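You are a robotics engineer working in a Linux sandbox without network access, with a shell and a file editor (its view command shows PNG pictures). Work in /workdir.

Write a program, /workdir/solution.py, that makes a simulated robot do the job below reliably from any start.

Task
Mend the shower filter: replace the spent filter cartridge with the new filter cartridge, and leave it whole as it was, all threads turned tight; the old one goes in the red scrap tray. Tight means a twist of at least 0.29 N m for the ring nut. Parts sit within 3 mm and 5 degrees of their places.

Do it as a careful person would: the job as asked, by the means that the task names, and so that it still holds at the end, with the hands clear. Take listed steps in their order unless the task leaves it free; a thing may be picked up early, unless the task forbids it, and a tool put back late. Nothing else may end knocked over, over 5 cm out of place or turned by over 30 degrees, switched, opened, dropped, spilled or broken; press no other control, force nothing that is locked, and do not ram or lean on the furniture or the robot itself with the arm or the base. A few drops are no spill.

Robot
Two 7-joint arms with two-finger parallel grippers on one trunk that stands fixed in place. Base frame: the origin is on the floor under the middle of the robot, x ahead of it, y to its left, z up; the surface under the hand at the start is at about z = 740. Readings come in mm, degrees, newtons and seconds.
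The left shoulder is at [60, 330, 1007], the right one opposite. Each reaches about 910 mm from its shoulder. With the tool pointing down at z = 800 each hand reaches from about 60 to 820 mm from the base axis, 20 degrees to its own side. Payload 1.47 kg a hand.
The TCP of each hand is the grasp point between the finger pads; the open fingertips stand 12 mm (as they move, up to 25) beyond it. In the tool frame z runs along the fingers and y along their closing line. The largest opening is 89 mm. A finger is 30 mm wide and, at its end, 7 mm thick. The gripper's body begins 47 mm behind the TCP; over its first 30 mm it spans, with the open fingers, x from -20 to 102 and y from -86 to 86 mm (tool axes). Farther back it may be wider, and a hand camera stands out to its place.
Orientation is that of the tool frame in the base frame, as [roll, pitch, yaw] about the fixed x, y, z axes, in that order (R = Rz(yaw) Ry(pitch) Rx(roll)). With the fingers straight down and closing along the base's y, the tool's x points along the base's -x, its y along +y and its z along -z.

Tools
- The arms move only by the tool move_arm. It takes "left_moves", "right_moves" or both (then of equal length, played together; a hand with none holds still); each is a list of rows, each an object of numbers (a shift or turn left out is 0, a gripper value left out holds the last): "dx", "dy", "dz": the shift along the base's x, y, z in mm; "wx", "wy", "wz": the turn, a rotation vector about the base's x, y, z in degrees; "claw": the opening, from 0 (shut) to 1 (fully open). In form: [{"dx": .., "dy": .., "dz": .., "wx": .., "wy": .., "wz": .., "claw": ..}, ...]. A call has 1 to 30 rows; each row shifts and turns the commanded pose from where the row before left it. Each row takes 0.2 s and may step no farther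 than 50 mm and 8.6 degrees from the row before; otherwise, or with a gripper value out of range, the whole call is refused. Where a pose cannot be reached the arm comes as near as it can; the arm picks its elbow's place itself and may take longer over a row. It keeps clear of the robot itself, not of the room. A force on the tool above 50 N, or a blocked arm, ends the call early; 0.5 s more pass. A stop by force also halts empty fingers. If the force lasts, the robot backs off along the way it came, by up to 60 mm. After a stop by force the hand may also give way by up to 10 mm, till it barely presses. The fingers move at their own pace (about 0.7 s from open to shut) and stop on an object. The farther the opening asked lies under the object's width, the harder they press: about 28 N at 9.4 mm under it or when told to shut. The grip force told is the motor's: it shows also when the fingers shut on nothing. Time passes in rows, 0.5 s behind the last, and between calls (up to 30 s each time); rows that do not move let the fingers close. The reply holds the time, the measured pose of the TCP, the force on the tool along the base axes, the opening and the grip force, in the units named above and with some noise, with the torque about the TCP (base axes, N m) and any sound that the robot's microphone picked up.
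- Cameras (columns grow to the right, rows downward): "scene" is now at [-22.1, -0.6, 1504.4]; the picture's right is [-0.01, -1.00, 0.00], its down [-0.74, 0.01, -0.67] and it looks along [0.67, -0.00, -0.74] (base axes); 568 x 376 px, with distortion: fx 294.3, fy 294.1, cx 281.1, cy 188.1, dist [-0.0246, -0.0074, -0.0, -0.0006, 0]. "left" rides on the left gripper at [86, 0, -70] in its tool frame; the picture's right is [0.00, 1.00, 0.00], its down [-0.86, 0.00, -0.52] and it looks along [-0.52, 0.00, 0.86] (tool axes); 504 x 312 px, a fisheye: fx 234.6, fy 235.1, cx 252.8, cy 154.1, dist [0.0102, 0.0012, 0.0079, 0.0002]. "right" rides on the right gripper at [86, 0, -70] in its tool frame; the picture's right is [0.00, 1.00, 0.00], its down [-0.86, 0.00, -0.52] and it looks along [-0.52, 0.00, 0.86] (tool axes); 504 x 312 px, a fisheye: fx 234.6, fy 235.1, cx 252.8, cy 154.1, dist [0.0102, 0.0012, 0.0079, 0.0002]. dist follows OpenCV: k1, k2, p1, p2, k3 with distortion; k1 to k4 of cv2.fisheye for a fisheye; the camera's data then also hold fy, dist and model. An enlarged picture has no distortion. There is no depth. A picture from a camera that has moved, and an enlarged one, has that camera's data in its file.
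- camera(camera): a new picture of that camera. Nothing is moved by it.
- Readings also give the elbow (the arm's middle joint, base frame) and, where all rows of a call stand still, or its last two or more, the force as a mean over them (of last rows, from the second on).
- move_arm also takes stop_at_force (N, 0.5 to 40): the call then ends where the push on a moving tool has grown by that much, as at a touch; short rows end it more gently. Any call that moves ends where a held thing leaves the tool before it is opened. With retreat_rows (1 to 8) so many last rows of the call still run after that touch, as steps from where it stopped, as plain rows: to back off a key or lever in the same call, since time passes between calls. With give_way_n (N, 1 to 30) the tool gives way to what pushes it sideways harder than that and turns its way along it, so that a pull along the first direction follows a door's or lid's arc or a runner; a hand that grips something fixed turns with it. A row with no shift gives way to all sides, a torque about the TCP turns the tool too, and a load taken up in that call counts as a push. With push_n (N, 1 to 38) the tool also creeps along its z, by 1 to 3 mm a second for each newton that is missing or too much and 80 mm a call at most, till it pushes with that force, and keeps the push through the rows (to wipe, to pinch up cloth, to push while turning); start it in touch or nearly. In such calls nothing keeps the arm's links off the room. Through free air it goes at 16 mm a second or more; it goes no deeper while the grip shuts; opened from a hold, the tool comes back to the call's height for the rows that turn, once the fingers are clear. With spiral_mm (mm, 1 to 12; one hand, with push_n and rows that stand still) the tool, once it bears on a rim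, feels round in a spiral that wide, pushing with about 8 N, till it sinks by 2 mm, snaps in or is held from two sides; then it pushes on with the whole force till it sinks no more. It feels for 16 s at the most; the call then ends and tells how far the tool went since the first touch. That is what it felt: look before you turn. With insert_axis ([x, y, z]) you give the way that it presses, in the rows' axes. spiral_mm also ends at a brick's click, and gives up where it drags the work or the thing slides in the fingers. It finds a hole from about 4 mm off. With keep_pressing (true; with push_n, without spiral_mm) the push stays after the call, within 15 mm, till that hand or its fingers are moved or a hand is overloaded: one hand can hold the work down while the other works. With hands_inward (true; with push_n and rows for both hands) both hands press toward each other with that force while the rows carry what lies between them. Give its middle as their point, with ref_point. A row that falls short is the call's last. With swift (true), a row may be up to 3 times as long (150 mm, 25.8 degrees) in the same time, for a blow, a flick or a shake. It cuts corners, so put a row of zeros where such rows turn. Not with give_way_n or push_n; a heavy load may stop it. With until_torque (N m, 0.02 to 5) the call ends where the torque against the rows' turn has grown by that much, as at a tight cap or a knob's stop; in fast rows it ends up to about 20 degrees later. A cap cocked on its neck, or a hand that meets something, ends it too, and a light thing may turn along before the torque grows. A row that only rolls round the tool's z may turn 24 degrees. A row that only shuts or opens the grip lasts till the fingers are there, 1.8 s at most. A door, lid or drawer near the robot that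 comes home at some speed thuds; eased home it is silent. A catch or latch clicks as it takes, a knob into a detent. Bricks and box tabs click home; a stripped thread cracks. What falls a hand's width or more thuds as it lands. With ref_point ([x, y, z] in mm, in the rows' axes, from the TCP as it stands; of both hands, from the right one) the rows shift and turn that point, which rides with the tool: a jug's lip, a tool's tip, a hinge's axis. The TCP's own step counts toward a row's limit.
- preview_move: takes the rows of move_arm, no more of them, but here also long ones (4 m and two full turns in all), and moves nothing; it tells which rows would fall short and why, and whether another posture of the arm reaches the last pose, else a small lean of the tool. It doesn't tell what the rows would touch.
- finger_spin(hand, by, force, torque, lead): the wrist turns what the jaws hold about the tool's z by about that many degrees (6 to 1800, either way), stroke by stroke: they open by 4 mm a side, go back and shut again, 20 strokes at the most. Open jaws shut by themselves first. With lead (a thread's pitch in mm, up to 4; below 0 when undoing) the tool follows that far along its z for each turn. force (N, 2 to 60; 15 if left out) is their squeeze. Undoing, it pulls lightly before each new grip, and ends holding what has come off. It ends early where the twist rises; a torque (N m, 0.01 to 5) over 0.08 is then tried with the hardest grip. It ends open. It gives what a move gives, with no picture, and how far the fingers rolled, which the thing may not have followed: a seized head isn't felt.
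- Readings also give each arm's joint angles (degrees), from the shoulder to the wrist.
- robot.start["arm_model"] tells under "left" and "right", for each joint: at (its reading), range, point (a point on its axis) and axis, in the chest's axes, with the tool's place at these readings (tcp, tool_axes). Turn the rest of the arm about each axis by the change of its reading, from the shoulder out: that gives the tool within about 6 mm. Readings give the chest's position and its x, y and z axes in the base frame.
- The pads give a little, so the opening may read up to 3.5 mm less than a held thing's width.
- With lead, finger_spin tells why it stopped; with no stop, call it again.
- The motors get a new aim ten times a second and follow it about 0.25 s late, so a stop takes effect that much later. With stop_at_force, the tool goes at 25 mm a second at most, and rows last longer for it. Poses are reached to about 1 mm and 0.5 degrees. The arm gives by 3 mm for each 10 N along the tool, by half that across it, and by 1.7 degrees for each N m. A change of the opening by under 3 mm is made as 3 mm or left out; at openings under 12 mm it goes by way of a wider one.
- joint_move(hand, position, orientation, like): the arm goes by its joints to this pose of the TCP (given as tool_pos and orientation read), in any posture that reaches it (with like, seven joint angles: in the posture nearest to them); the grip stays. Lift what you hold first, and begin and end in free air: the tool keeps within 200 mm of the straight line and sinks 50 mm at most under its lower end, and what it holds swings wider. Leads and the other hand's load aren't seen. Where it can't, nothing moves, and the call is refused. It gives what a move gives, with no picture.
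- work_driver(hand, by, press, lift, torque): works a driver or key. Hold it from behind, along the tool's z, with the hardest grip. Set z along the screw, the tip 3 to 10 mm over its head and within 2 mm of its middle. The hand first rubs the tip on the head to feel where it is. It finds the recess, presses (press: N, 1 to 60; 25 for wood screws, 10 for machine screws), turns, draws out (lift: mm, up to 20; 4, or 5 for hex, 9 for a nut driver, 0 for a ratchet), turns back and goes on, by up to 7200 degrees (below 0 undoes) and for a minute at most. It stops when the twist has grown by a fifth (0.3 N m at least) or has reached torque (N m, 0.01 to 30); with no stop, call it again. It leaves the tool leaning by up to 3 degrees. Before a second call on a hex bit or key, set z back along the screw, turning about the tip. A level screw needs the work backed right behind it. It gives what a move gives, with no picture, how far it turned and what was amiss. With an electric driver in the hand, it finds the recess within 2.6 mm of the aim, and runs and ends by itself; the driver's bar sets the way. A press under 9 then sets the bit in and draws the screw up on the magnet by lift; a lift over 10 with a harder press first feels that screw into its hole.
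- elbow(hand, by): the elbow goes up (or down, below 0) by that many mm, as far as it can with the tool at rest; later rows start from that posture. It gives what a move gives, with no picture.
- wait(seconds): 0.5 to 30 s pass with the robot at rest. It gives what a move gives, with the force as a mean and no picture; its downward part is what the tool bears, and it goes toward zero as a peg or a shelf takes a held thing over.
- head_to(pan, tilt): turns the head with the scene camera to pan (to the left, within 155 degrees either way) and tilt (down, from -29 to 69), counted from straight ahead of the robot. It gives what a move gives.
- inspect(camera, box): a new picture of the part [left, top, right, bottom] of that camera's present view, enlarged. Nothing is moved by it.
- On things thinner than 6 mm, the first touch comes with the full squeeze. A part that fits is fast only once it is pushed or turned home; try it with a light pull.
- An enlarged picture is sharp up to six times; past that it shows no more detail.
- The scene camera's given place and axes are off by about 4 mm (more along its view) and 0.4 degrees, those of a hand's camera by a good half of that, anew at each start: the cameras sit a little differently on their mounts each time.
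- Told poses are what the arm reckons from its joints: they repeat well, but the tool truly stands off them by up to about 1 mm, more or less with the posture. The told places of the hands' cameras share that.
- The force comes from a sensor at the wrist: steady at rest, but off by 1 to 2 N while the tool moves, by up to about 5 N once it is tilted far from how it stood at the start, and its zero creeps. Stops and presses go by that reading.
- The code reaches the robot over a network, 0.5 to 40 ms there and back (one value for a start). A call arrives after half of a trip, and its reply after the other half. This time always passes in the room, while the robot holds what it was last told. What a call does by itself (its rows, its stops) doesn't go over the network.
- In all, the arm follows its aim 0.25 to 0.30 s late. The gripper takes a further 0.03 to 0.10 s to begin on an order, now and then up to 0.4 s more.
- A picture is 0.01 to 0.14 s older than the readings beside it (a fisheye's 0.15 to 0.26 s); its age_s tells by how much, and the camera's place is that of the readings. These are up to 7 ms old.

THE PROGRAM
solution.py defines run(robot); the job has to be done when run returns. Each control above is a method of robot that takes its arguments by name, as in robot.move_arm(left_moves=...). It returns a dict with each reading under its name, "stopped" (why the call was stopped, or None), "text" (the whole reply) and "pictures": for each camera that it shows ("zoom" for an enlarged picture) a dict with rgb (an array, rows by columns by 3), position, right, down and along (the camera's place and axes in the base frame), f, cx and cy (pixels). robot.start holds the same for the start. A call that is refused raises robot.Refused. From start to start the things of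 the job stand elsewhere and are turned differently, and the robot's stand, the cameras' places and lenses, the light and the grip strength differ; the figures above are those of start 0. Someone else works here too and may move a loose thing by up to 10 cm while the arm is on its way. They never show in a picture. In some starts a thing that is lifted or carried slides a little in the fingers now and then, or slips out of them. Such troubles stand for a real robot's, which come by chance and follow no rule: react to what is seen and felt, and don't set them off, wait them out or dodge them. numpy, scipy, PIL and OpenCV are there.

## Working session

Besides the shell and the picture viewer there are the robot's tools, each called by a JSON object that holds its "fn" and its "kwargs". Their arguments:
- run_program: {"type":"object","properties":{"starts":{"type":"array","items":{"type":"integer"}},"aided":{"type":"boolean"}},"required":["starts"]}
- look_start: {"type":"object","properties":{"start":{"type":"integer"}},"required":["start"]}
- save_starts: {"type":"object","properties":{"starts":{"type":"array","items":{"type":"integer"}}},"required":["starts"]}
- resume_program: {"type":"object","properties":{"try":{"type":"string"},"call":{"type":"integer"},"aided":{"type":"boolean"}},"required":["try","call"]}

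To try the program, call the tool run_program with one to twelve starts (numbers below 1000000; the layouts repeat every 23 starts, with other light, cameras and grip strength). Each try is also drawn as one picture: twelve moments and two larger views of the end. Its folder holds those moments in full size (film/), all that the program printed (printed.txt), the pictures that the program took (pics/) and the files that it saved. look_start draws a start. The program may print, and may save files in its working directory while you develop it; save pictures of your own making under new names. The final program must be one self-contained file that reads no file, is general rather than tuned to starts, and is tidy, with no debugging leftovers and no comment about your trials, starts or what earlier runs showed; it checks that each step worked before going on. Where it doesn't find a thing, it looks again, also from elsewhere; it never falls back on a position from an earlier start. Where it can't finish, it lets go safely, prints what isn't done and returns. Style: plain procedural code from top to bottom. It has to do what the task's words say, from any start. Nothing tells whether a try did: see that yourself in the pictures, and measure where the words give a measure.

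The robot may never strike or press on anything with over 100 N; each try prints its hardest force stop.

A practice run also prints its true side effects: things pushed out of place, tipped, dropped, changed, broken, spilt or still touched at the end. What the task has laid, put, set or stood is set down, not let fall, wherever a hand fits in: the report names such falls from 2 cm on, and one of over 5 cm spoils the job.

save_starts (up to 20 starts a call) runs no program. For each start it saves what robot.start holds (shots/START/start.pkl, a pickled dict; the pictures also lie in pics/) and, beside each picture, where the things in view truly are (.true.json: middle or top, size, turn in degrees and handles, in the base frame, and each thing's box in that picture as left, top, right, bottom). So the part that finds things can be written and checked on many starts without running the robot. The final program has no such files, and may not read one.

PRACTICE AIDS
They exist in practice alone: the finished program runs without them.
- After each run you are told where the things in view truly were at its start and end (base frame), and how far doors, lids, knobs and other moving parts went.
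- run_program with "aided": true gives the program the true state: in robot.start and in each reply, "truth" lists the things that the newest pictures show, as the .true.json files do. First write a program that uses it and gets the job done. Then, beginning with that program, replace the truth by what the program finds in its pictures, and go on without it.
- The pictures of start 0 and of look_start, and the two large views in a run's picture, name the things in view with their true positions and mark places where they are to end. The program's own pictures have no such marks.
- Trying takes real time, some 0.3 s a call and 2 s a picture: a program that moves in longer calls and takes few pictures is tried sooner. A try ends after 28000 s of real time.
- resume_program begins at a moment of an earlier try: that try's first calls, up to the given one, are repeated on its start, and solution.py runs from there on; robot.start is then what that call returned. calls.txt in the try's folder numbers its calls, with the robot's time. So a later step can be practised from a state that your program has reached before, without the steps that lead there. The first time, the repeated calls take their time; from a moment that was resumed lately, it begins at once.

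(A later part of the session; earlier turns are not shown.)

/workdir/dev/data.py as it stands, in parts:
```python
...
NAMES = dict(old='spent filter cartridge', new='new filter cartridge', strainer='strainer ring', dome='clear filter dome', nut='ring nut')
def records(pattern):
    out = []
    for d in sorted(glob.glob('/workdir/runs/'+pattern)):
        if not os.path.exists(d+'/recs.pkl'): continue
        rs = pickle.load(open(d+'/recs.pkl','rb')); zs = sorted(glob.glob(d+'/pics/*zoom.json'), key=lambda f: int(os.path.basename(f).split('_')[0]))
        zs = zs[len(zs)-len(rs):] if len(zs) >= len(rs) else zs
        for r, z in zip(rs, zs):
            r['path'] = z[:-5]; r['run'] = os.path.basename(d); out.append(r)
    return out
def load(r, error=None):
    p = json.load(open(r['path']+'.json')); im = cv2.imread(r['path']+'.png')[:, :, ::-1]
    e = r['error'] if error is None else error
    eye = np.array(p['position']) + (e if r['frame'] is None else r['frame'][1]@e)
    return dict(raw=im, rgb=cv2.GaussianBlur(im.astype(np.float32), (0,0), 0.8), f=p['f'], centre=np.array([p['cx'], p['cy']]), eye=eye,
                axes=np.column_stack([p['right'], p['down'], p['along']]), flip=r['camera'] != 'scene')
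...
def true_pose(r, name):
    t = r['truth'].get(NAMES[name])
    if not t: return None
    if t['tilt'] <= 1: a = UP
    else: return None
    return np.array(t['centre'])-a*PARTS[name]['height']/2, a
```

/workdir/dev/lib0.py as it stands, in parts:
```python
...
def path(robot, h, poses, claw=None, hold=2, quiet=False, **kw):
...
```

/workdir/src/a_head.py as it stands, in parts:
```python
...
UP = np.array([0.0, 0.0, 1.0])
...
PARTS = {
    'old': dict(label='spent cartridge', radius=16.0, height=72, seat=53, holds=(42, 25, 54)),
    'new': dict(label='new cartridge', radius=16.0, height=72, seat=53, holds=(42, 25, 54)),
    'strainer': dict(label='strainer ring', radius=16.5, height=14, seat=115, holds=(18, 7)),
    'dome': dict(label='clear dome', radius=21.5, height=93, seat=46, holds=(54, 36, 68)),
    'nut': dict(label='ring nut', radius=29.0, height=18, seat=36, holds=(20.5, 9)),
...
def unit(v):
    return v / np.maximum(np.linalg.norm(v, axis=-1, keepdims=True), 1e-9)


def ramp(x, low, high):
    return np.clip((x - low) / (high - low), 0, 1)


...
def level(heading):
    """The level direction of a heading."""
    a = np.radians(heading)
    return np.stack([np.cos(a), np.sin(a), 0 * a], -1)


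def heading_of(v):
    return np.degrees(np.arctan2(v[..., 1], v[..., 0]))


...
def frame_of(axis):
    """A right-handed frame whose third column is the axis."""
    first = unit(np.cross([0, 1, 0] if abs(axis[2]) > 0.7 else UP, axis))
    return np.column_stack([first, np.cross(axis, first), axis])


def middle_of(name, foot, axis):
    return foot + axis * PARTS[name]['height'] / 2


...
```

View /workdir/m0.png

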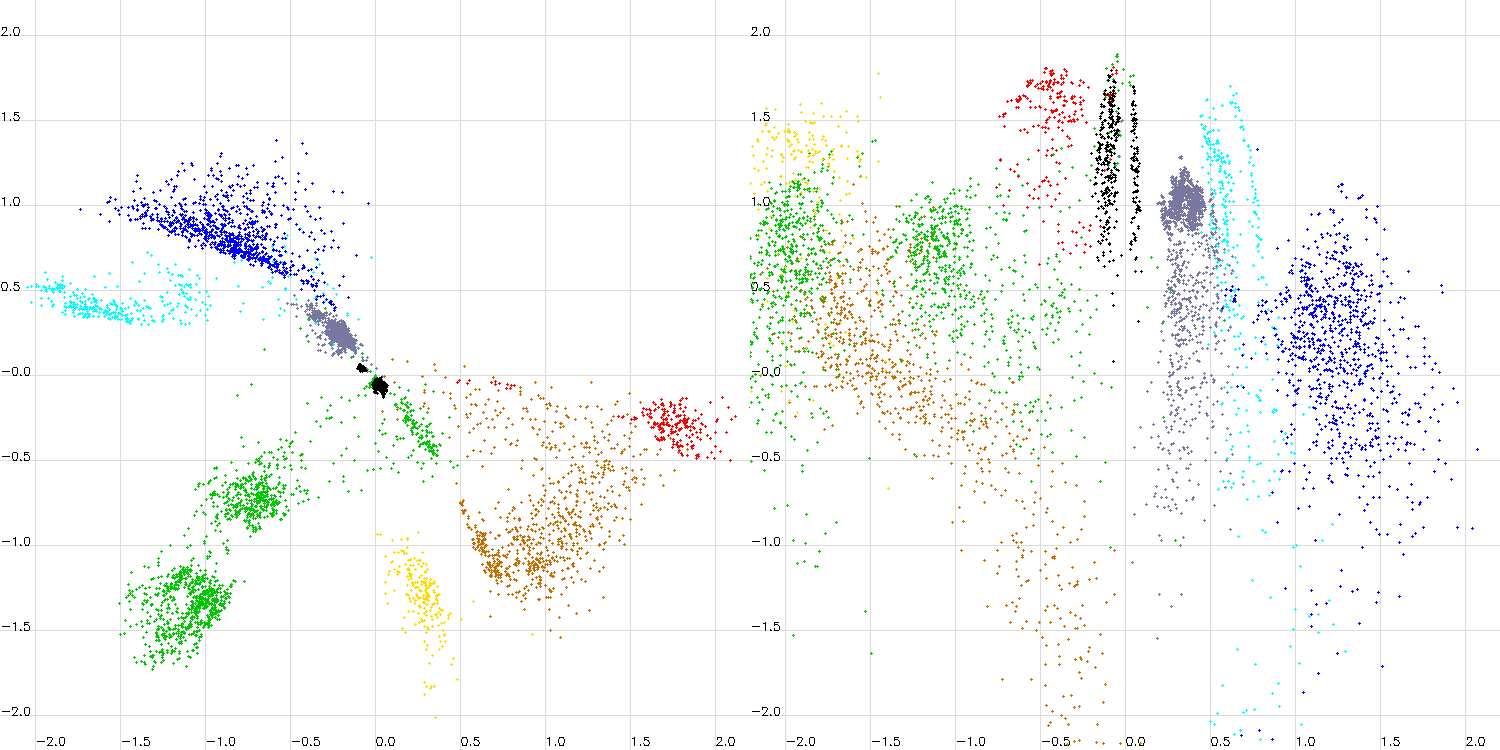

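```bash
cd /workdir; cat > src/b_vision.py <<'E'

# ---------------------------------------------------------------- pictures

# Each part is round. Its profile runs from the foot outward and up, as (radius, height, colour of the
# surface from there to the next point): 1 is the part's own colour, 2 is white and 0 is neither.
CARTRIDGE = [(4.5, 0, 1), (16, 0.01, 1), (16, 5, 1), (15, 5.01, 2), (15, 56, 1), (16, 56.01, 1), (16, 62, 1),
             (6.5, 62.01, 1), (6.5, 70, 1), (4.5, 72, 1), (0, 72.01, 1)]
PROFILE = {
    'new': CARTRIDGE,
    'old': [(r, z, 1) for r, z, _ in CARTRIDGE],
    'strainer': [(7.2, 0, 1), (16, 0.01, 1), (16.5, 0.5, 1), (16.5, 13.5, 1), (16, 14, 1), (7.2, 13.99, 1), (7.2, 0, 1)],
    'nut': [(25, 0, 1), (28, 0.01, 1), (28.8, 1, 1), (28.8, 17, 1), (28, 18, 1), (22, 17.99, 1), (22, 15, 1),
            (25, 14.99, 1), (25, 0, 1)],
    'dome': [(0, 0, 0), (21.5, 0.01, 0), (21.5, 15.3, 1), (21.5, 16.8, 0), (21.5, 84, 1), (21.5, 85.5, 0), (0, 93, 0)],
}
TABLE_TINT = np.array([0.8, 1.0, 1.3])
GRID = np.stack(np.meshgrid(np.arange(300, 1050, 3.0), np.arange(-600, 600, 3.0), indexing='ij'), -1)


def project(pic, points):
    """Pixels of points in an enlarged picture."""
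    d = (points - pic['eye']) @ pic['axes']
    return d[..., :2] / np.maximum(d[..., 2:], 1.0) * pic['f'] + pic['centre']


def sample(image, pixels):
    """The picture's values at those pixels, and zero beside it."""
    grid = np.asarray(pixels, np.float32).reshape(len(pixels), -1, 2)
    values = cv2.remap(image, grid[..., 0], grid[..., 1], cv2.INTER_LINEAR)
    return values.reshape(np.shape(pixels)[:-1] + image.shape[2:])


def white_balance(rgb):
    """The gains that give the blue table its usual tint in this camera."""
    rgb = cv2.blur(np.asarray(rgb, np.float32), (5, 5)).reshape(-1, 3) + 4
    tints = rgb / rgb[:, 1:2]
    bluish = (tints[:, 2] > 1.08) & (tints[:, 0] < 0.97) & (rgb[:, 1] > 35)
    return (TABLE_TINT / np.median(tints[bluish], 0) if bluish.any() else np.ones(3)).astype(np.float32)


def colour_map(pic, name):
    """How well each pixel matches the colour of that thing, from 0 to 1. Of the dome, only the bands show."""
    r, g, b = np.moveaxis(np.log(pic['rgb'] + 4), -1, 0)
    red, blue = r - g, b - g
    if name == 'strainer':
        return ramp(np.maximum(red, blue), -0.08, -0.35)
    if name == 'new':
        return ramp(red + blue, -0.1, -0.45) * ramp(blue, 0, 0.2) * ramp(blue, 0.9, 0.7)
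    if name == 'nut':
        return ramp(blue, 0.4, 0.6) * ramp(blue + 0.3 * red, 0.25, 0.42)
    if name == 'old':
        return ramp(red, 0.12, 0.42) * ramp(red + 0.45 * blue, -0.15, 0.1) * ramp(red + blue, 1.3, 0.9)
    if name == 'tray':
        return ramp(red + blue, 0.8, 1.2)
    if name == 'table':
        return ramp(np.hypot(red + 0.22, blue - 0.25), 0.22, 0.12)
    grey = ramp(np.hypot(red, blue), 0.3, 0.18)
    if name == 'white':
        return grey * ramp(g, 3.7, 4.4)
    size = 2 * int(1.6 * pic['scale']) + 3
    disc = cv2.getStructuringElement(cv2.MORPH_ELLIPSE, (size, size))
    light = ramp(cv2.morphologyEx(r, cv2.MORPH_TOPHAT, disc), 0.06, 0.35) * grey
    shaded = ramp(cv2.morphologyEx(r, cv2.MORPH_BLACKHAT, disc), 0.5, 1.0)
    return np.maximum(light, shaded)


def top_view(pics, name, height):
    """The colour map over GRID, as it would be for flat things at that height."""
    points = np.dstack([GRID, np.full(GRID.shape[:2], height)])
    return np.max([sample(colour_map(pic, name), project(pic, points)) for pic in pics], 0)


def first_hit(name, eye, directions):
    """Casts rays, given in the part's frame, at its profile. Returns the colours that they meet, 0 for a miss."""
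    profile = np.array(PROFILE[name], float)
    r0, z0, colour = profile[:-1].T
    r1, z1, _ = profile[1:].T
    slope = (r1 - r0) / (z1 - z0)
    d = directions[:, None, :]
    k0, k1 = r0 + slope * (eye[2] - z0), slope * d[..., 2]
    a = d[..., 0] ** 2 + d[..., 1] ** 2 - k1 ** 2
    b = d[..., 0] * eye[0] + d[..., 1] * eye[1] - k0 * k1
    c = eye[0] ** 2 + eye[1] ** 2 - k0 ** 2
    root = np.sqrt(np.maximum(b * b - a * c, 0))
    t = np.stack([(-b - root) / a, (-b + root) / a])
    share = (eye[2] + t * d[..., 2] - z0) / (z1 - z0)
    t = np.where((root > 0) & (t > 0) & (share >= 0) & (share <= 1), t, np.inf).min(0)
    return np.where(np.isfinite(t.min(1)), colour[t.argmin(1)], 0)


def outline(name, foot, axis, eye):
    """The points at which a colour of the part ends as seen from eye, the ways out of it, and where it is white."""
    frame = frame_of(axis)
    eye = (eye - foot) @ frame
    profile = np.array(PROFILE[name], float)[:, :2]
    points, tangents = [], []
    for r, z in profile:
        angles = np.linspace(0, 360, int(4 * r), endpoint=False)
        points.append(r * level(angles) + UP * z)
        tangents.append(level(angles + 90))
    for (r0, z0), (r1, z1) in zip(profile[:-1], profile[1:]):
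        if r0 == r1 and abs(z1 - z0) > 3 and r0 < np.hypot(*eye[:2]):
            heights = np.linspace(z0, z1, int(abs(z1 - z0) / 1.5) + 2)[1:-1]
            for side in (-1, 1):
                angle = heading_of(eye) + side * np.degrees(np.arccos(r0 / np.hypot(*eye[:2])))
                points.append(r0 * level(angle) + np.outer(heights, UP))
                tangents.append(np.tile(UP, (len(heights), 1)))
    points = np.vstack(points)
    across = unit(np.cross(np.vstack(tangents), points - eye))
    one, other = (first_hit(name, eye, points + step * across - eye) for step in (-0.08, 0.08))
    leads = (one == 1) | (other == 0)
    edge = one != other
    outward = across * np.where(leads, 1, -1)[:, None]
    return foot + points[edge] @ frame.T, outward[edge] @ frame.T, np.where(leads, one, other)[edge] == 2


def part_colours(pic, name):
    return np.dstack([colour_map(pic, name), colour_map(pic, 'white')])


def square(span, step, axes):
    """Shifts on a square grid along the first two of the axes."""
    steps = np.arange(-span, span + 0.01, step)
    return np.stack(np.meshgrid(steps, steps), -1).reshape(-1, 2) @ axes[:, :2].T


def match(pic, colours, name, foot, axis, shifts, step):
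    """How well the part's outline follows the colours at the best of the shifts, and its foot and axis there."""
    points, outward, white = (values[::2] for values in outline(name, foot, axis, pic['eye']))
    colours = cv2.GaussianBlur(colours, (0, 0), 0.35 * step * pic['scale'])
    inside, outside = (sample(colours, project(pic, points + outward * by + shifts[:, None]))
                       for by in (-0.6 if name == 'dome' else -step, step + 0.6))
    scores = np.where(white, *(inside - outside).transpose(2, 0, 1)[::-1]).mean(1)
    return scores.max(), foot + shifts[scores.argmax()], axis


def find_edges(pic, colours, white, pixels, normals, reach):
    """Along each normal, the offset (pixels) of the best edge out of the colour, and its quality from 0 to 1."""
    step = max(0.7, reach / 14)
    t = np.arange(-reach - 4 * step, reach + 4.5 * step, step)
    grid = pixels[:, None] + normals[:, None] * t[:, None]
    both, rgb = sample(colours, grid), sample(pic['rgb'], grid)
    colour = np.where(white[:, None], both[..., 1], both[..., 0])
    drop = np.maximum(colour[:, :-6] - colour[:, 6:], 0)
    contrast = np.linalg.norm(rgb[:, 4:-2] - rgb[:, 2:-4], axis=-1)
    t = t[3:-3]
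    best = np.clip((np.sqrt(drop) * contrast * np.exp(-(t / reach) ** 2)).argmax(1), 1, len(t) - 2)
    rows = np.arange(len(best))
    near = contrast[rows[:, None], best[:, None] + [-1, 0, 1]]
    shift = np.clip((near[:, 0] - near[:, 2]) / np.minimum(2 * (near @ [1, -2, 1]), -1e-3), -1, 1)
    inside = ((pixels > 5) & (pixels < np.array(colours.shape[1::-1]) - 6)).all(1)
    return t[best] + shift * step, ramp(drop[rows, best], 0.1, 0.45) * inside


def fit(pic, colours, name, foot, axis, give):
    """Fits a part's outline to a picture. give tells how far (radians) its axis may be off, toward the camera
    and sideways. Returns the share of the outline that was seen, the foot and the axis."""
    drift, firm = np.zeros(5), 1 / np.r_[8, 8, 8, give] ** 2
    for span in np.geomspace(2.6, 0.8, 7):
        middle, side = middle_of(name, foot, axis), pic['axes'][:, 0]
        hinge = unit(side - axis * (axis @ side) + 0.001 * frame_of(axis)[:, 0])
        hinges = np.column_stack([hinge, np.cross(axis, hinge)])
        points, outward, white = outline(name, foot, axis, pic['eye'])
        pixels = project(pic, points)
        normals = project(pic, points + outward) - pixels
        offset, quality = find_edges(pic, colours, white, pixels, unit(normals), max(2.5, span * pic['scale']))
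        gap = offset / np.maximum(np.linalg.norm(normals, axis=1), 1e-3)
        slopes = np.column_stack([outward, np.cross(points - middle, outward) @ hinges])
        change = np.zeros(5)
        for width in np.array([1.5, 0.7, 0.4, 0.3]) * span:
            weight = quality / (1 + ((gap - slopes @ change) / width) ** 2) ** 2 / (0.5 * span) ** 2
            change = np.linalg.solve(slopes.T @ (slopes * weight[:, None]) + np.diag(firm),
                                     slopes.T @ (weight * gap) - firm * drift)
        drift += change
        axis = Rotation.from_rotvec(hinges @ change[3:]).apply(axis)
        foot = middle + change[:3] - axis * PARTS[name]['height'] / 2
    return np.sum(quality * ramp(abs(gap), 0.6, 0.25)) / max(len(gap), 1), foot, axis

E
cd dev; python3 - <<'E'
s=open('data.py').read()
s=s.replace("    return dict(raw=im, rgb=cv2.GaussianBlur(im.astype(np.float32), (0,0), 0.8),","""    key = r['run'], r['camera']
    if key not in GAIN:
        f0 = os.path.dirname(r['path'])+'/000_%s.png' % r['camera']
        GAIN[key] = r.get('gain') if r.get('gain') is not None else white_balance(cv2.imread(f0)[:, :, ::-1])
    d = np.linalg.norm((r['point'] if 'point' in r else middle_of(r['name'], r['foot'], r['axis']) if 'name' in r else np.array([640,0,740]))-eye)
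    return dict(raw=im, scale=p['f']/d, rgb=cv2.GaussianBlur(im.astype(np.float32), (0,0), 0.8)*GAIN[key],""")
s=s.replace("def records(","GAIN = {}\ndef records(")
open('data.py','w').write(s)
E
cat > prof.py <<'E'
from data import *
R = [r for r in records(sys.argv[1]) if r.get('name') and r['camera'] != 'scene' and true_pose(r, r['name'])]
final = {}
for r in R: final[r['run'], r['camera']] = r['error']
for name in sys.argv[2:]:
    prof = np.array(PROFILE[name], float)[:, :2]; acc = {}; errs = []
    for r in [r for r in R if r['name'] == name and not r['held']][::1 if name != 'strainer' else 2]:
        p = load(r, final[r['run'], r['camera']]); col = part_colours(p, name); f0, a = true_pose(r, name)
        seat = PARTS[name]['seat']+740
        f0[2] = 740 if f0[2] < 742 else seat if abs(f0[2]-seat) < 1.1 else f0[2]
        s, f, a = fit(p, col, name, f0, a, (1e-3, 1e-3))
        if s < .25 or np.linalg.norm(f-f0) > 4: continue
        v = unit(f0-p['eye']); errs.append([(f-f0)@v, (f-f0)[2], s])
        side = p['axes'][:,0]; f0 = f0+side*((f-f0)@side)
        pts, out, wh = outline(name, f0, a, p['eye']); px = project(p, pts); nm = project(p, pts+out)-px
        off, q = find_edges(p, col, wh, px, unit(nm), 1.8*p['scale']); gap = off/np.linalg.norm(nm,axis=1)
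        loc = pts-f0; rz = np.c_[np.hypot(loc[:,0],loc[:,1]), loc[:,2]]; rad = unit(loc*[1,1,0])
        for k in range(len(pts)):
            if q[k] < .7: continue
            d = np.linalg.norm(prof-rz[k], axis=1); key = 'v %.1f %.1f' % tuple(prof[d.argmin()]) if d.min() < .005 else 'side %.1f' % rz[k,0]
            acc.setdefault(key, []).append((out[k]@rad[k], out[k][2], gap[k]))
    errs = np.array(errs); print(name, len(errs), 'depth/z/seen mean', errs.mean(0), 'sd', errs.std(0))
    for key, v in acc.items():
        v = np.array(v); x = np.zeros(2)
        if len(v) < 40: continue
        for w in (1.5,.8,.5,.4,.4):
            W = 1/(1+((v[:,2]-v[:,:2]@x)/w)**2)**2
            x = np.linalg.solve(v[:,:2].T@(v[:,:2]*W[:,None])+np.eye(2)*.5, v[:,:2].T@(W*v[:,2]))
        print('   ', key, len(v), 'dr dz', x, 'mad %.2f' % np.median(abs(v[:,2]-v[:,:2]@x)))
E
python3 prof.py '01[78]*' strainer new old nut dome
```

```text
strainer 36 depth/z/seen mean [-0.15  0.3   0.94] sd [0.55 0.54 0.04]
    v 16.0 0.0 480 dr dz [0.01 0.23] mad 0.32
    v 16.5 0.5 933 dr dz [-0.05  0.23] mad 0.24
    v 16.5 13.5 787 dr dz [-0.01  0.26] mad 0.17
    v 16.0 14.0 872 dr dz [ 0.31 -0.  ] mad 0.32
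    side 16.5 537 dr dz [-0.04 -0.  ] mad 0.09
new 15 depth/z/seen mean [0.65 0.06 0.56] sd [0.41 0.46 0.09]
    v 16.0 0.0 412 dr dz [-0.07  0.37] mad 0.29
    v 16.0 5.0 44 dr dz [0.03 0.59] mad 0.24
    v 15.0 5.0 360 dr dz [0.04 0.86] mad 0.42
    v 16.0 56.0 101 dr dz [-0.08 -0.05] mad 0.24
    side 16.0 686 dr dz [-0.06  0.33] mad 0.21
    v 16.0 62.0 97 dr dz [-0.03 -0.01] mad 0.21
    side 6.5 78 dr dz [-0.56  0.07] mad 0.14
    side 4.5 76 dr dz [ 0.38 -0.04] mad 0.29
    side 15.0 813 dr dz [0.6  0.84] mad 0.09
    v 15.0 56.0 40 dr dz [0.18 0.04] mad 0.37
old 15 depth/z/seen mean [-0.15  0.23  0.54] sd [0.6  0.42 0.08]
    v 16.0 0.0 440 dr dz [-0.06  0.45] mad 0.24
    v 16.0 5.0 130 dr dz [-0.03  0.52] mad 0.12
    v 16.0 56.0 51 dr dz [-0.16 -0.22] mad 0.14
    v 16.0 62.0 201 dr dz [0.11 0.23] mad 0.20
    v 4.5 72.0 91 dr dz [0.34 0.22] mad 0.24
    side 16.0 322 dr dz [-0.   -0.31] mad 0.10
    side 15.0 843 dr dz [0.57 0.  ] mad 0.06
    side 6.5 103 dr dz [-0.53 -0.2 ] mad 0.10
nut 20 depth/z/seen mean [-1.66  1.1   0.61] sd [0.44 0.63 0.13]
    side 25.0 140 dr dz [0.2  0.39] mad 0.25
    v 25.0 0.0 272 dr dz [0.76 0.23] mad 0.55
    v 28.8 1.0 361 dr dz [0.14 0.11] mad 0.19
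    side 28.8 470 dr dz [ 0.29 -0.15] mad 0.16
    v 28.8 17.0 372 dr dz [0.13 0.72] mad 0.15
    side 28.0 361 dr dz [ 0.57 -0.05] mad 0.40
    v 28.0 18.0 341 dr dz [0.79 0.32] mad 0.31
    v 22.0 18.0 281 dr dz [0.16 0.07] mad 0.25
    side 22.0 140 dr dz [ 0.28 -0.4 ] mad 0.19
    v 28.0 0.0 335 dr dz [0.14 0.08] mad 0.20
dome 9 depth/z/seen mean [2.06 0.57 0.52] sd [1.11 0.43 0.05]
    v 21.5 15.3 345 dr dz [-0.31  2.02] mad 0.11
    v 21.5 16.8 136 dr dz [-0.87  1.75] mad 0.15
    v 21.5 84.0 238 dr dz [ 0.16 -0.99] mad 0.18
    v 21.5 85.5 265 dr dz [-0.29 -0.11] mad 0.27
```

```bash
cd /workdir && ls -la . src dev && cat src/a_head.py src/b_vision.py
```

```text
.:
total 2412
drwxr-xr-x  8 agent agent    4096 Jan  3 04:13 .
drwxr-xr-x 22 root  root     4096 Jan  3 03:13 ..
drwxr-xr-x  2 agent agent    4096 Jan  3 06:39 dev
-rw-r--r--  1 agent agent  141736 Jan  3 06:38 m0.png
-rw-r--r--  1 agent agent 2240979 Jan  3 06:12 m1.png
drwxr-xr-x  2 agent agent    4096 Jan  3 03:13 pics
drwxr-xr-x 43 agent agent    4096 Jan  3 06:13 runs
drwxr-xr-x 25 agent agent    4096 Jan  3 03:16 shots
-rw-r--r--  1 agent agent   47854 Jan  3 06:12 solution.py
drwxr-xr-x  2 agent agent    4096 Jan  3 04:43 src
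drwxr-xr-x  3 agent agent    4096 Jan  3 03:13 start0

dev:
total 136
drwxr-xr-x 2 agent agent  4096 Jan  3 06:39 .
drwxr-xr-x 8 agent agent  4096 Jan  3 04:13 ..
-rwxr-xr-x 1 agent agent   532 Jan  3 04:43 build.sh
-rw-r--r-- 1 agent agent  3055 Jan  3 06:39 data.py
-rw-r--r-- 1 agent agent   851 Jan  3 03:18 e1.py
-rw-r--r-- 1 agent agent  1213 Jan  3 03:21 e2.py
-rw-r--r-- 1 agent agent  1065 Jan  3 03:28 e3.py
-rw-r--r-- 1 agent agent  2334 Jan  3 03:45 e4.py
-rw-r--r-- 1 agent agent  2505 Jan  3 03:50 e5.py
-rw-r--r-- 1 agent agent  2279 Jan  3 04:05 e6.py
-rw-r--r-- 1 agent agent  1815 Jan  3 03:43 kin.py
-rw-r--r-- 1 agent agent   771 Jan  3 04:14 lay.py
-rw-r--r-- 1 agent agent  6211 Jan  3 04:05 lib0.py
-rw-r--r-- 1 agent agent   656 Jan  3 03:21 ov.py
-rw-r--r-- 1 agent agent  1947 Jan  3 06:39 prof.py
-rw-r--r-- 1 agent agent   712 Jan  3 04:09 sl.py
-rw-r--r-- 1 agent agent 42958 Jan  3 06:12 sol.py
-rw-r--r-- 1 agent agent  7637 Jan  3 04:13 vision_old.py
-rw-r--r-- 1 agent agent  1667 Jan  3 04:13 vt.py
-rw-r--r-- 1 agent agent  4627 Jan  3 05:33 wrap.py
-rw-r--r-- 1 agent agent   198 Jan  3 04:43 x_truth.py

src:
total 68
drwxr-xr-x 2 agent agent  4096 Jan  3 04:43 .
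drwxr-xr-x 8 agent agent  4096 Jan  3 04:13 ..
-rw-r--r-- 1 agent agent  4112 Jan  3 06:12 a_head.py
-rw-r--r-- 1 agent agent  9369 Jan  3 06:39 b_vision.py
-rw-r--r-- 1 agent agent 12621 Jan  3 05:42 c_motion.py
-rw-r--r-- 1 agent agent  6018 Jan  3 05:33 d_look.py
-rw-r--r-- 1 agent agent 12384 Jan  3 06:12 e_task.py
"""Replaces the cartridge of the shower filter, using the scene camera, the hand cameras and touch.

Lengths are in mm, angles in degrees. A pose of a hand is [x, y, z, heading, lean]: the fingers close
level and across the heading, and point down and, by the lean, along the heading.
A part is told by the middle of its foot and by its axis, which points from the foot to the top.
"""
import cv2
import numpy as np
from scipy.spatial.transform import Rotation

UP = np.array([0.0, 0.0, 1.0])
SIDE = {'left': 1, 'right': -1}
TABLE_GUESS = 740.0

# seat: the foot's height over the table in the whole filter; holds: where the pads may grip, over the foot.
PARTS = {
    'old': dict(label='spent cartridge', radius=16.0, height=72, seat=53, holds=(42, 25, 54)),
    'new': dict(label='new cartridge', radius=16.0, height=72, seat=53, holds=(42, 25, 54)),
    'strainer': dict(label='strainer ring', radius=16.5, height=14, seat=115, holds=(18, 7)),
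    'dome': dict(label='clear dome', radius=21.5, height=93, seat=46, holds=(54, 36, 68)),
    'nut': dict(label='ring nut', radius=29.0, height=18, seat=36, holds=(20.5, 9)),
}
BUILD_ORDER = ['new', 'strainer', 'dome', 'nut']
PITCH = 1.4
THREAD_LENGTH = 8.5
TIGHT = 0.48


# ---------------------------------------------------------------- geometry

def unit(v):
    return v / np.maximum(np.linalg.norm(v, axis=-1, keepdims=True), 1e-9)


def ramp(x, low, high):
    return np.clip((x - low) / (high - low), 0, 1)


def wrap(angle):
    return (angle + 180) % 360 - 180


def level(heading):
    """The level direction of a heading."""
    a = np.radians(heading)
    return np.stack([np.cos(a), np.sin(a), 0 * a], -1)


def heading_of(v):
    return np.degrees(np.arctan2(v[..., 1], v[..., 0]))


def tilt_of(axis):
    return np.degrees(np.arccos(np.clip(axis[2], -1, 1)))


def frame_of(axis):
    """A right-handed frame whose third column is the axis."""
    first = unit(np.cross([0, 1, 0] if abs(axis[2]) > 0.7 else UP, axis))
    return np.column_stack([first, np.cross(axis, first), axis])


def middle_of(name, foot, axis):
    return foot + axis * PARTS[name]['height'] / 2


def body_of(name, foot, axis):
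    """Points on the mantle of a part."""
    part = PARTS[name]
    ring = part['radius'] * level(np.arange(0, 360, 30)) @ frame_of(axis).T
    return np.vstack([foot + ring + axis * z for z in np.linspace(0, part['height'], 2 + part['height'] // 30)])


def tool_axes(pose):
    return Rotation.from_euler('ZY', [pose[3], -pose[4]], degrees=True).as_matrix() * [-1, 1, -1]


def raised(pose, by):
    return pose + [0, 0, by, 0, 0]


def finger_tip(width):
    """How far the fingertips stand beyond the TCP at that opening."""
    return np.sqrt(55 ** 2 - (width / 2 - 9) ** 2) - 30


def hand_points(width):
    """Points on the fingers, palm, camera and wrist, in the tool frame."""
    half, tip = width / 2, finger_tip(width)
    fingers = [(half, tip), (half + 7, tip), (half, tip - 25), (half + 14, tip - 25), (half + 42, tip - 52),
               (half + 42, -77)]
    points = [(x, side * y, z) for y, z in fingers for x in (-15, 0, 15) for side in (-1, 1)]
    points += [(x, y, -47) for x in (-20, 20) for y in (-40, -20, 0, 20, 40)]
    points += [(x, y, z) for x, z in ((60, -55), (97, -66), (102, -95)) for y in (-24, 0, 24)]
    points += [(x, y, z) for x, y, _ in 45 * level(np.arange(0, 360, 45)) for z in (-100, -150, -200, -250)]
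    return np.array(points)


def shoulder(hand):
    return np.array([60.0, 330.0 * SIDE[hand], 1007.0])


def twist_of(hand, pose):
    """The heading against the line from the shoulder. The wrist can turn from just over 0 to just under 360."""
    return (SIDE[hand] * (pose[3] - heading_of(pose[:3] - shoulder(hand))) + 5) % 360 - 5


def twisted(hand, point, twist):
    """The heading that has that twist at that point."""
    return heading_of(point - shoulder(hand)) + SIDE[hand] * twist


def spare_reach(hand, pose):
    along = tool_axes(pose)[:, 2]
    arm = pose[:3] - 247 * along - shoulder(hand)
    return 649 - np.hypot(arm @ along, np.linalg.norm(np.cross(arm, along)) - 76)


# ---------------------------------------------------------------- pictures

# Each part is round. Its profile runs from the foot outward and up, as (radius, height, colour of the
# surface from there to the next point): 1 is the part's own colour, 2 is white and 0 is neither.
CARTRIDGE = [(4.5, 0, 1), (16, 0.01, 1), (16, 5, 1), (15, 5.01, 2), (15, 56, 1), (16, 56.01, 1), (16, 62, 1),
             (6.5, 62.01, 1), (6.5, 70, 1), (4.5, 72, 1), (0, 72.01, 1)]
PROFILE = {
    'new': CARTRIDGE,
    'old': [(r, z, 1) for r, z, _ in CARTRIDGE],
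    'strainer': [(7.2, 0, 1), (16, 0.01, 1), (16.5, 0.5, 1), (16.5, 13.5, 1), (16, 14, 1), (7.2, 13.99, 1), (7.2, 0, 1)],
    'nut': [(25, 0, 1), (28, 0.01, 1), (28.8, 1, 1), (28.8, 17, 1), (28, 18, 1), (22, 17.99, 1), (22, 15, 1),
            (25, 14.99, 1), (25, 0, 1)],
    'dome': [(0, 0, 0), (21.5, 0.01, 0), (21.5, 15.3, 1), (21.5, 16.8, 0), (21.5, 84, 1), (21.5, 85.5, 0), (0, 93, 0)],
}
TABLE_TINT = np.array([0.8, 1.0, 1.3])
GRID = np.stack(np.meshgrid(np.arange(300, 1050, 3.0), np.arange(-600, 600, 3.0), indexing='ij'), -1)


def project(pic, points):
    """Pixels of points in an enlarged picture."""
    d = (points - pic['eye']) @ pic['axes']
    return d[..., :2] / np.maximum(d[..., 2:], 1.0) * pic['f'] + pic['centre']


def sample(image, pixels):
    """The picture's values at those pixels, and zero beside it."""
    grid = np.asarray(pixels, np.float32).reshape(len(pixels), -1, 2)
    values = cv2.remap(image, grid[..., 0], grid[..., 1], cv2.INTER_LINEAR)
    return values.reshape(np.shape(pixels)[:-1] + image.shape[2:])


def white_balance(rgb):
    """The gains that give the blue table its usual tint in this camera."""
    rgb = cv2.blur(np.asarray(rgb, np.float32), (5, 5)).reshape(-1, 3) + 4
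    tints = rgb / rgb[:, 1:2]
    bluish = (tints[:, 2] > 1.08) & (tints[:, 0] < 0.97) & (rgb[:, 1] > 35)
    return (TABLE_TINT / np.median(tints[bluish], 0) if bluish.any() else np.ones(3)).astype(np.float32)


def colour_map(pic, name):
    """How well each pixel matches the colour of that thing, from 0 to 1. Of the dome, only the bands show."""
    r, g, b = np.moveaxis(np.log(pic['rgb'] + 4), -1, 0)
    red, blue = r - g, b - g
    if name == 'strainer':
        return ramp(np.maximum(red, blue), -0.08, -0.35)
    if name == 'new':
        return ramp(red + blue, -0.1, -0.45) * ramp(blue, 0, 0.2) * ramp(blue, 0.9, 0.7)
    if name == 'nut':
        return ramp(blue, 0.4, 0.6) * ramp(blue + 0.3 * red, 0.25, 0.42)
    if name == 'old':
        return ramp(red, 0.12, 0.42) * ramp(red + 0.45 * blue, -0.15, 0.1) * ramp(red + blue, 1.3, 0.9)
    if name == 'tray':
        return ramp(red + blue, 0.8, 1.2)
    if name == 'table':
        return ramp(np.hypot(red + 0.22, blue - 0.25), 0.22, 0.12)
    grey = ramp(np.hypot(red, blue), 0.3, 0.18)
    if name == 'white':
        return grey * ramp(g, 3.7, 4.4)
    size = 2 * int(1.6 * pic['scale']) + 3
    disc = cv2.getStructuringElement(cv2.MORPH_ELLIPSE, (size, size))
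    light = ramp(cv2.morphologyEx(r, cv2.MORPH_TOPHAT, disc), 0.06, 0.35) * grey
    shaded = ramp(cv2.morphologyEx(r, cv2.MORPH_BLACKHAT, disc), 0.5, 1.0)
    return np.maximum(light, shaded)


def top_view(pics, name, height):
    """The colour map over GRID, as it would be for flat things at that height."""
    points = np.dstack([GRID, np.full(GRID.shape[:2], height)])
    return np.max([sample(colour_map(pic, name), project(pic, points)) for pic in pics], 0)


def first_hit(name, eye, directions):
    """Casts rays, given in the part's frame, at its profile. Returns the colours that they meet, 0 for a miss."""
    profile = np.array(PROFILE[name], float)
    r0, z0, colour = profile[:-1].T
    r1, z1, _ = profile[1:].T
    slope = (r1 - r0) / (z1 - z0)
    d = directions[:, None, :]
    k0, k1 = r0 + slope * (eye[2] - z0), slope * d[..., 2]
    a = d[..., 0] ** 2 + d[..., 1] ** 2 - k1 ** 2
    b = d[..., 0] * eye[0] + d[..., 1] * eye[1] - k0 * k1
    c = eye[0] ** 2 + eye[1] ** 2 - k0 ** 2
    root = np.sqrt(np.maximum(b * b - a * c, 0))
    t = np.stack([(-b - root) / a, (-b + root) / a])
    share = (eye[2] + t * d[..., 2] - z0) / (z1 - z0)
    t = np.where((root > 0) & (t > 0) & (share >= 0) & (share <= 1), t, np.inf).min(0)
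    return np.where(np.isfinite(t.min(1)), colour[t.argmin(1)], 0)


def outline(name, foot, axis, eye):
    """The points at which a colour of the part ends as seen from eye, the ways out of it, and where it is white."""
    frame = frame_of(axis)
    eye = (eye - foot) @ frame
    profile = np.array(PROFILE[name], float)[:, :2]
    points, tangents = [], []
    for r, z in profile:
        angles = np.linspace(0, 360, int(4 * r), endpoint=False)
        points.append(r * level(angles) + UP * z)
        tangents.append(level(angles + 90))
    for (r0, z0), (r1, z1) in zip(profile[:-1], profile[1:]):
        if r0 == r1 and abs(z1 - z0) > 3 and r0 < np.hypot(*eye[:2]):
            heights = np.linspace(z0, z1, int(abs(z1 - z0) / 1.5) + 2)[1:-1]
            for side in (-1, 1):
                angle = heading_of(eye) + side * np.degrees(np.arccos(r0 / np.hypot(*eye[:2])))
                points.append(r0 * level(angle) + np.outer(heights, UP))
                tangents.append(np.tile(UP, (len(heights), 1)))
    points = np.vstack(points)
    across = unit(np.cross(np.vstack(tangents), points - eye))
    one, other = (first_hit(name, eye, points + step * across - eye) for step in (-0.08, 0.08))
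    leads = (one == 1) | (other == 0)
    edge = one != other
    outward = across * np.where(leads, 1, -1)[:, None]
    return foot + points[edge] @ frame.T, outward[edge] @ frame.T, np.where(leads, one, other)[edge] == 2


def part_colours(pic, name):
    return np.dstack([colour_map(pic, name), colour_map(pic, 'white')])


def square(span, step, axes):
    """Shifts on a square grid along the first two of the axes."""
    steps = np.arange(-span, span + 0.01, step)
    return np.stack(np.meshgrid(steps, steps), -1).reshape(-1, 2) @ axes[:, :2].T


def match(pic, colours, name, foot, axis, shifts, step):
    """How well the part's outline follows the colours at the best of the shifts, and its foot and axis there."""
    points, outward, white = (values[::2] for values in outline(name, foot, axis, pic['eye']))
    colours = cv2.GaussianBlur(colours, (0, 0), 0.35 * step * pic['scale'])
    inside, outside = (sample(colours, project(pic, points + outward * by + shifts[:, None]))
                       for by in (-0.6 if name == 'dome' else -step, step + 0.6))
    scores = np.where(white, *(inside - outside).transpose(2, 0, 1)[::-1]).mean(1)
    return scores.max(), foot + shifts[scores.argmax()], axis


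def find_edges(pic, colours, white, pixels, normals, reach):
    """Along each normal, the offset (pixels) of the best edge out of the colour, and its quality from 0 to 1."""
    step = max(0.7, reach / 14)
    t = np.arange(-reach - 4 * step, reach + 4.5 * step, step)
    grid = pixels[:, None] + normals[:, None] * t[:, None]
    both, rgb = sample(colours, grid), sample(pic['rgb'], grid)
    colour = np.where(white[:, None], both[..., 1], both[..., 0])
    drop = np.maximum(colour[:, :-6] - colour[:, 6:], 0)
    contrast = np.linalg.norm(rgb[:, 4:-2] - rgb[:, 2:-4], axis=-1)
    t = t[3:-3]
    best = np.clip((np.sqrt(drop) * contrast * np.exp(-(t / reach) ** 2)).argmax(1), 1, len(t) - 2)
    rows = np.arange(len(best))
    near = contrast[rows[:, None], best[:, None] + [-1, 0, 1]]
    shift = np.clip((near[:, 0] - near[:, 2]) / np.minimum(2 * (near @ [1, -2, 1]), -1e-3), -1, 1)
    inside = ((pixels > 5) & (pixels < np.array(colours.shape[1::-1]) - 6)).all(1)
    return t[best] + shift * step, ramp(drop[rows, best], 0.1, 0.45) * inside


def fit(pic, colours, name, foot, axis, give):
    """Fits a part's outline to a picture. give tells how far (radians) its axis may be off, toward the camera
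    and sideways. Returns the share of the outline that was seen, the foot and the axis."""
    drift, firm = np.zeros(5), 1 / np.r_[8, 8, 8, give] ** 2
    for span in np.geomspace(2.6, 0.8, 7):
        middle, side = middle_of(name, foot, axis), pic['axes'][:, 0]
        hinge = unit(side - axis * (axis @ side) + 0.001 * frame_of(axis)[:, 0])
        hinges = np.column_stack([hinge, np.cross(axis, hinge)])
        points, outward, white = outline(name, foot, axis, pic['eye'])
        pixels = project(pic, points)
        normals = project(pic, points + outward) - pixels
        offset, quality = find_edges(pic, colours, white, pixels, unit(normals), max(2.5, span * pic['scale']))
        gap = offset / np.maximum(np.linalg.norm(normals, axis=1), 1e-3)
        slopes = np.column_stack([outward, np.cross(points - middle, outward) @ hinges])
        change = np.zeros(5)
        for width in np.array([1.5, 0.7, 0.4, 0.3]) * span:
            weight = quality / (1 + ((gap - slopes @ change) / width) ** 2) ** 2 / (0.5 * span) ** 2
            change = np.linalg.solve(slopes.T @ (slopes * weight[:, None]) + np.diag(firm),
                                     slopes.T @ (weight * gap) - firm * drift)
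        drift += change
        axis = Rotation.from_rotvec(hinges @ change[3:]).apply(axis)
        foot = middle + change[:3] - axis * PARTS[name]['height'] / 2
    return np.sum(quality * ramp(abs(gap), 0.6, 0.25)) / max(len(gap), 1), foot, axis
```

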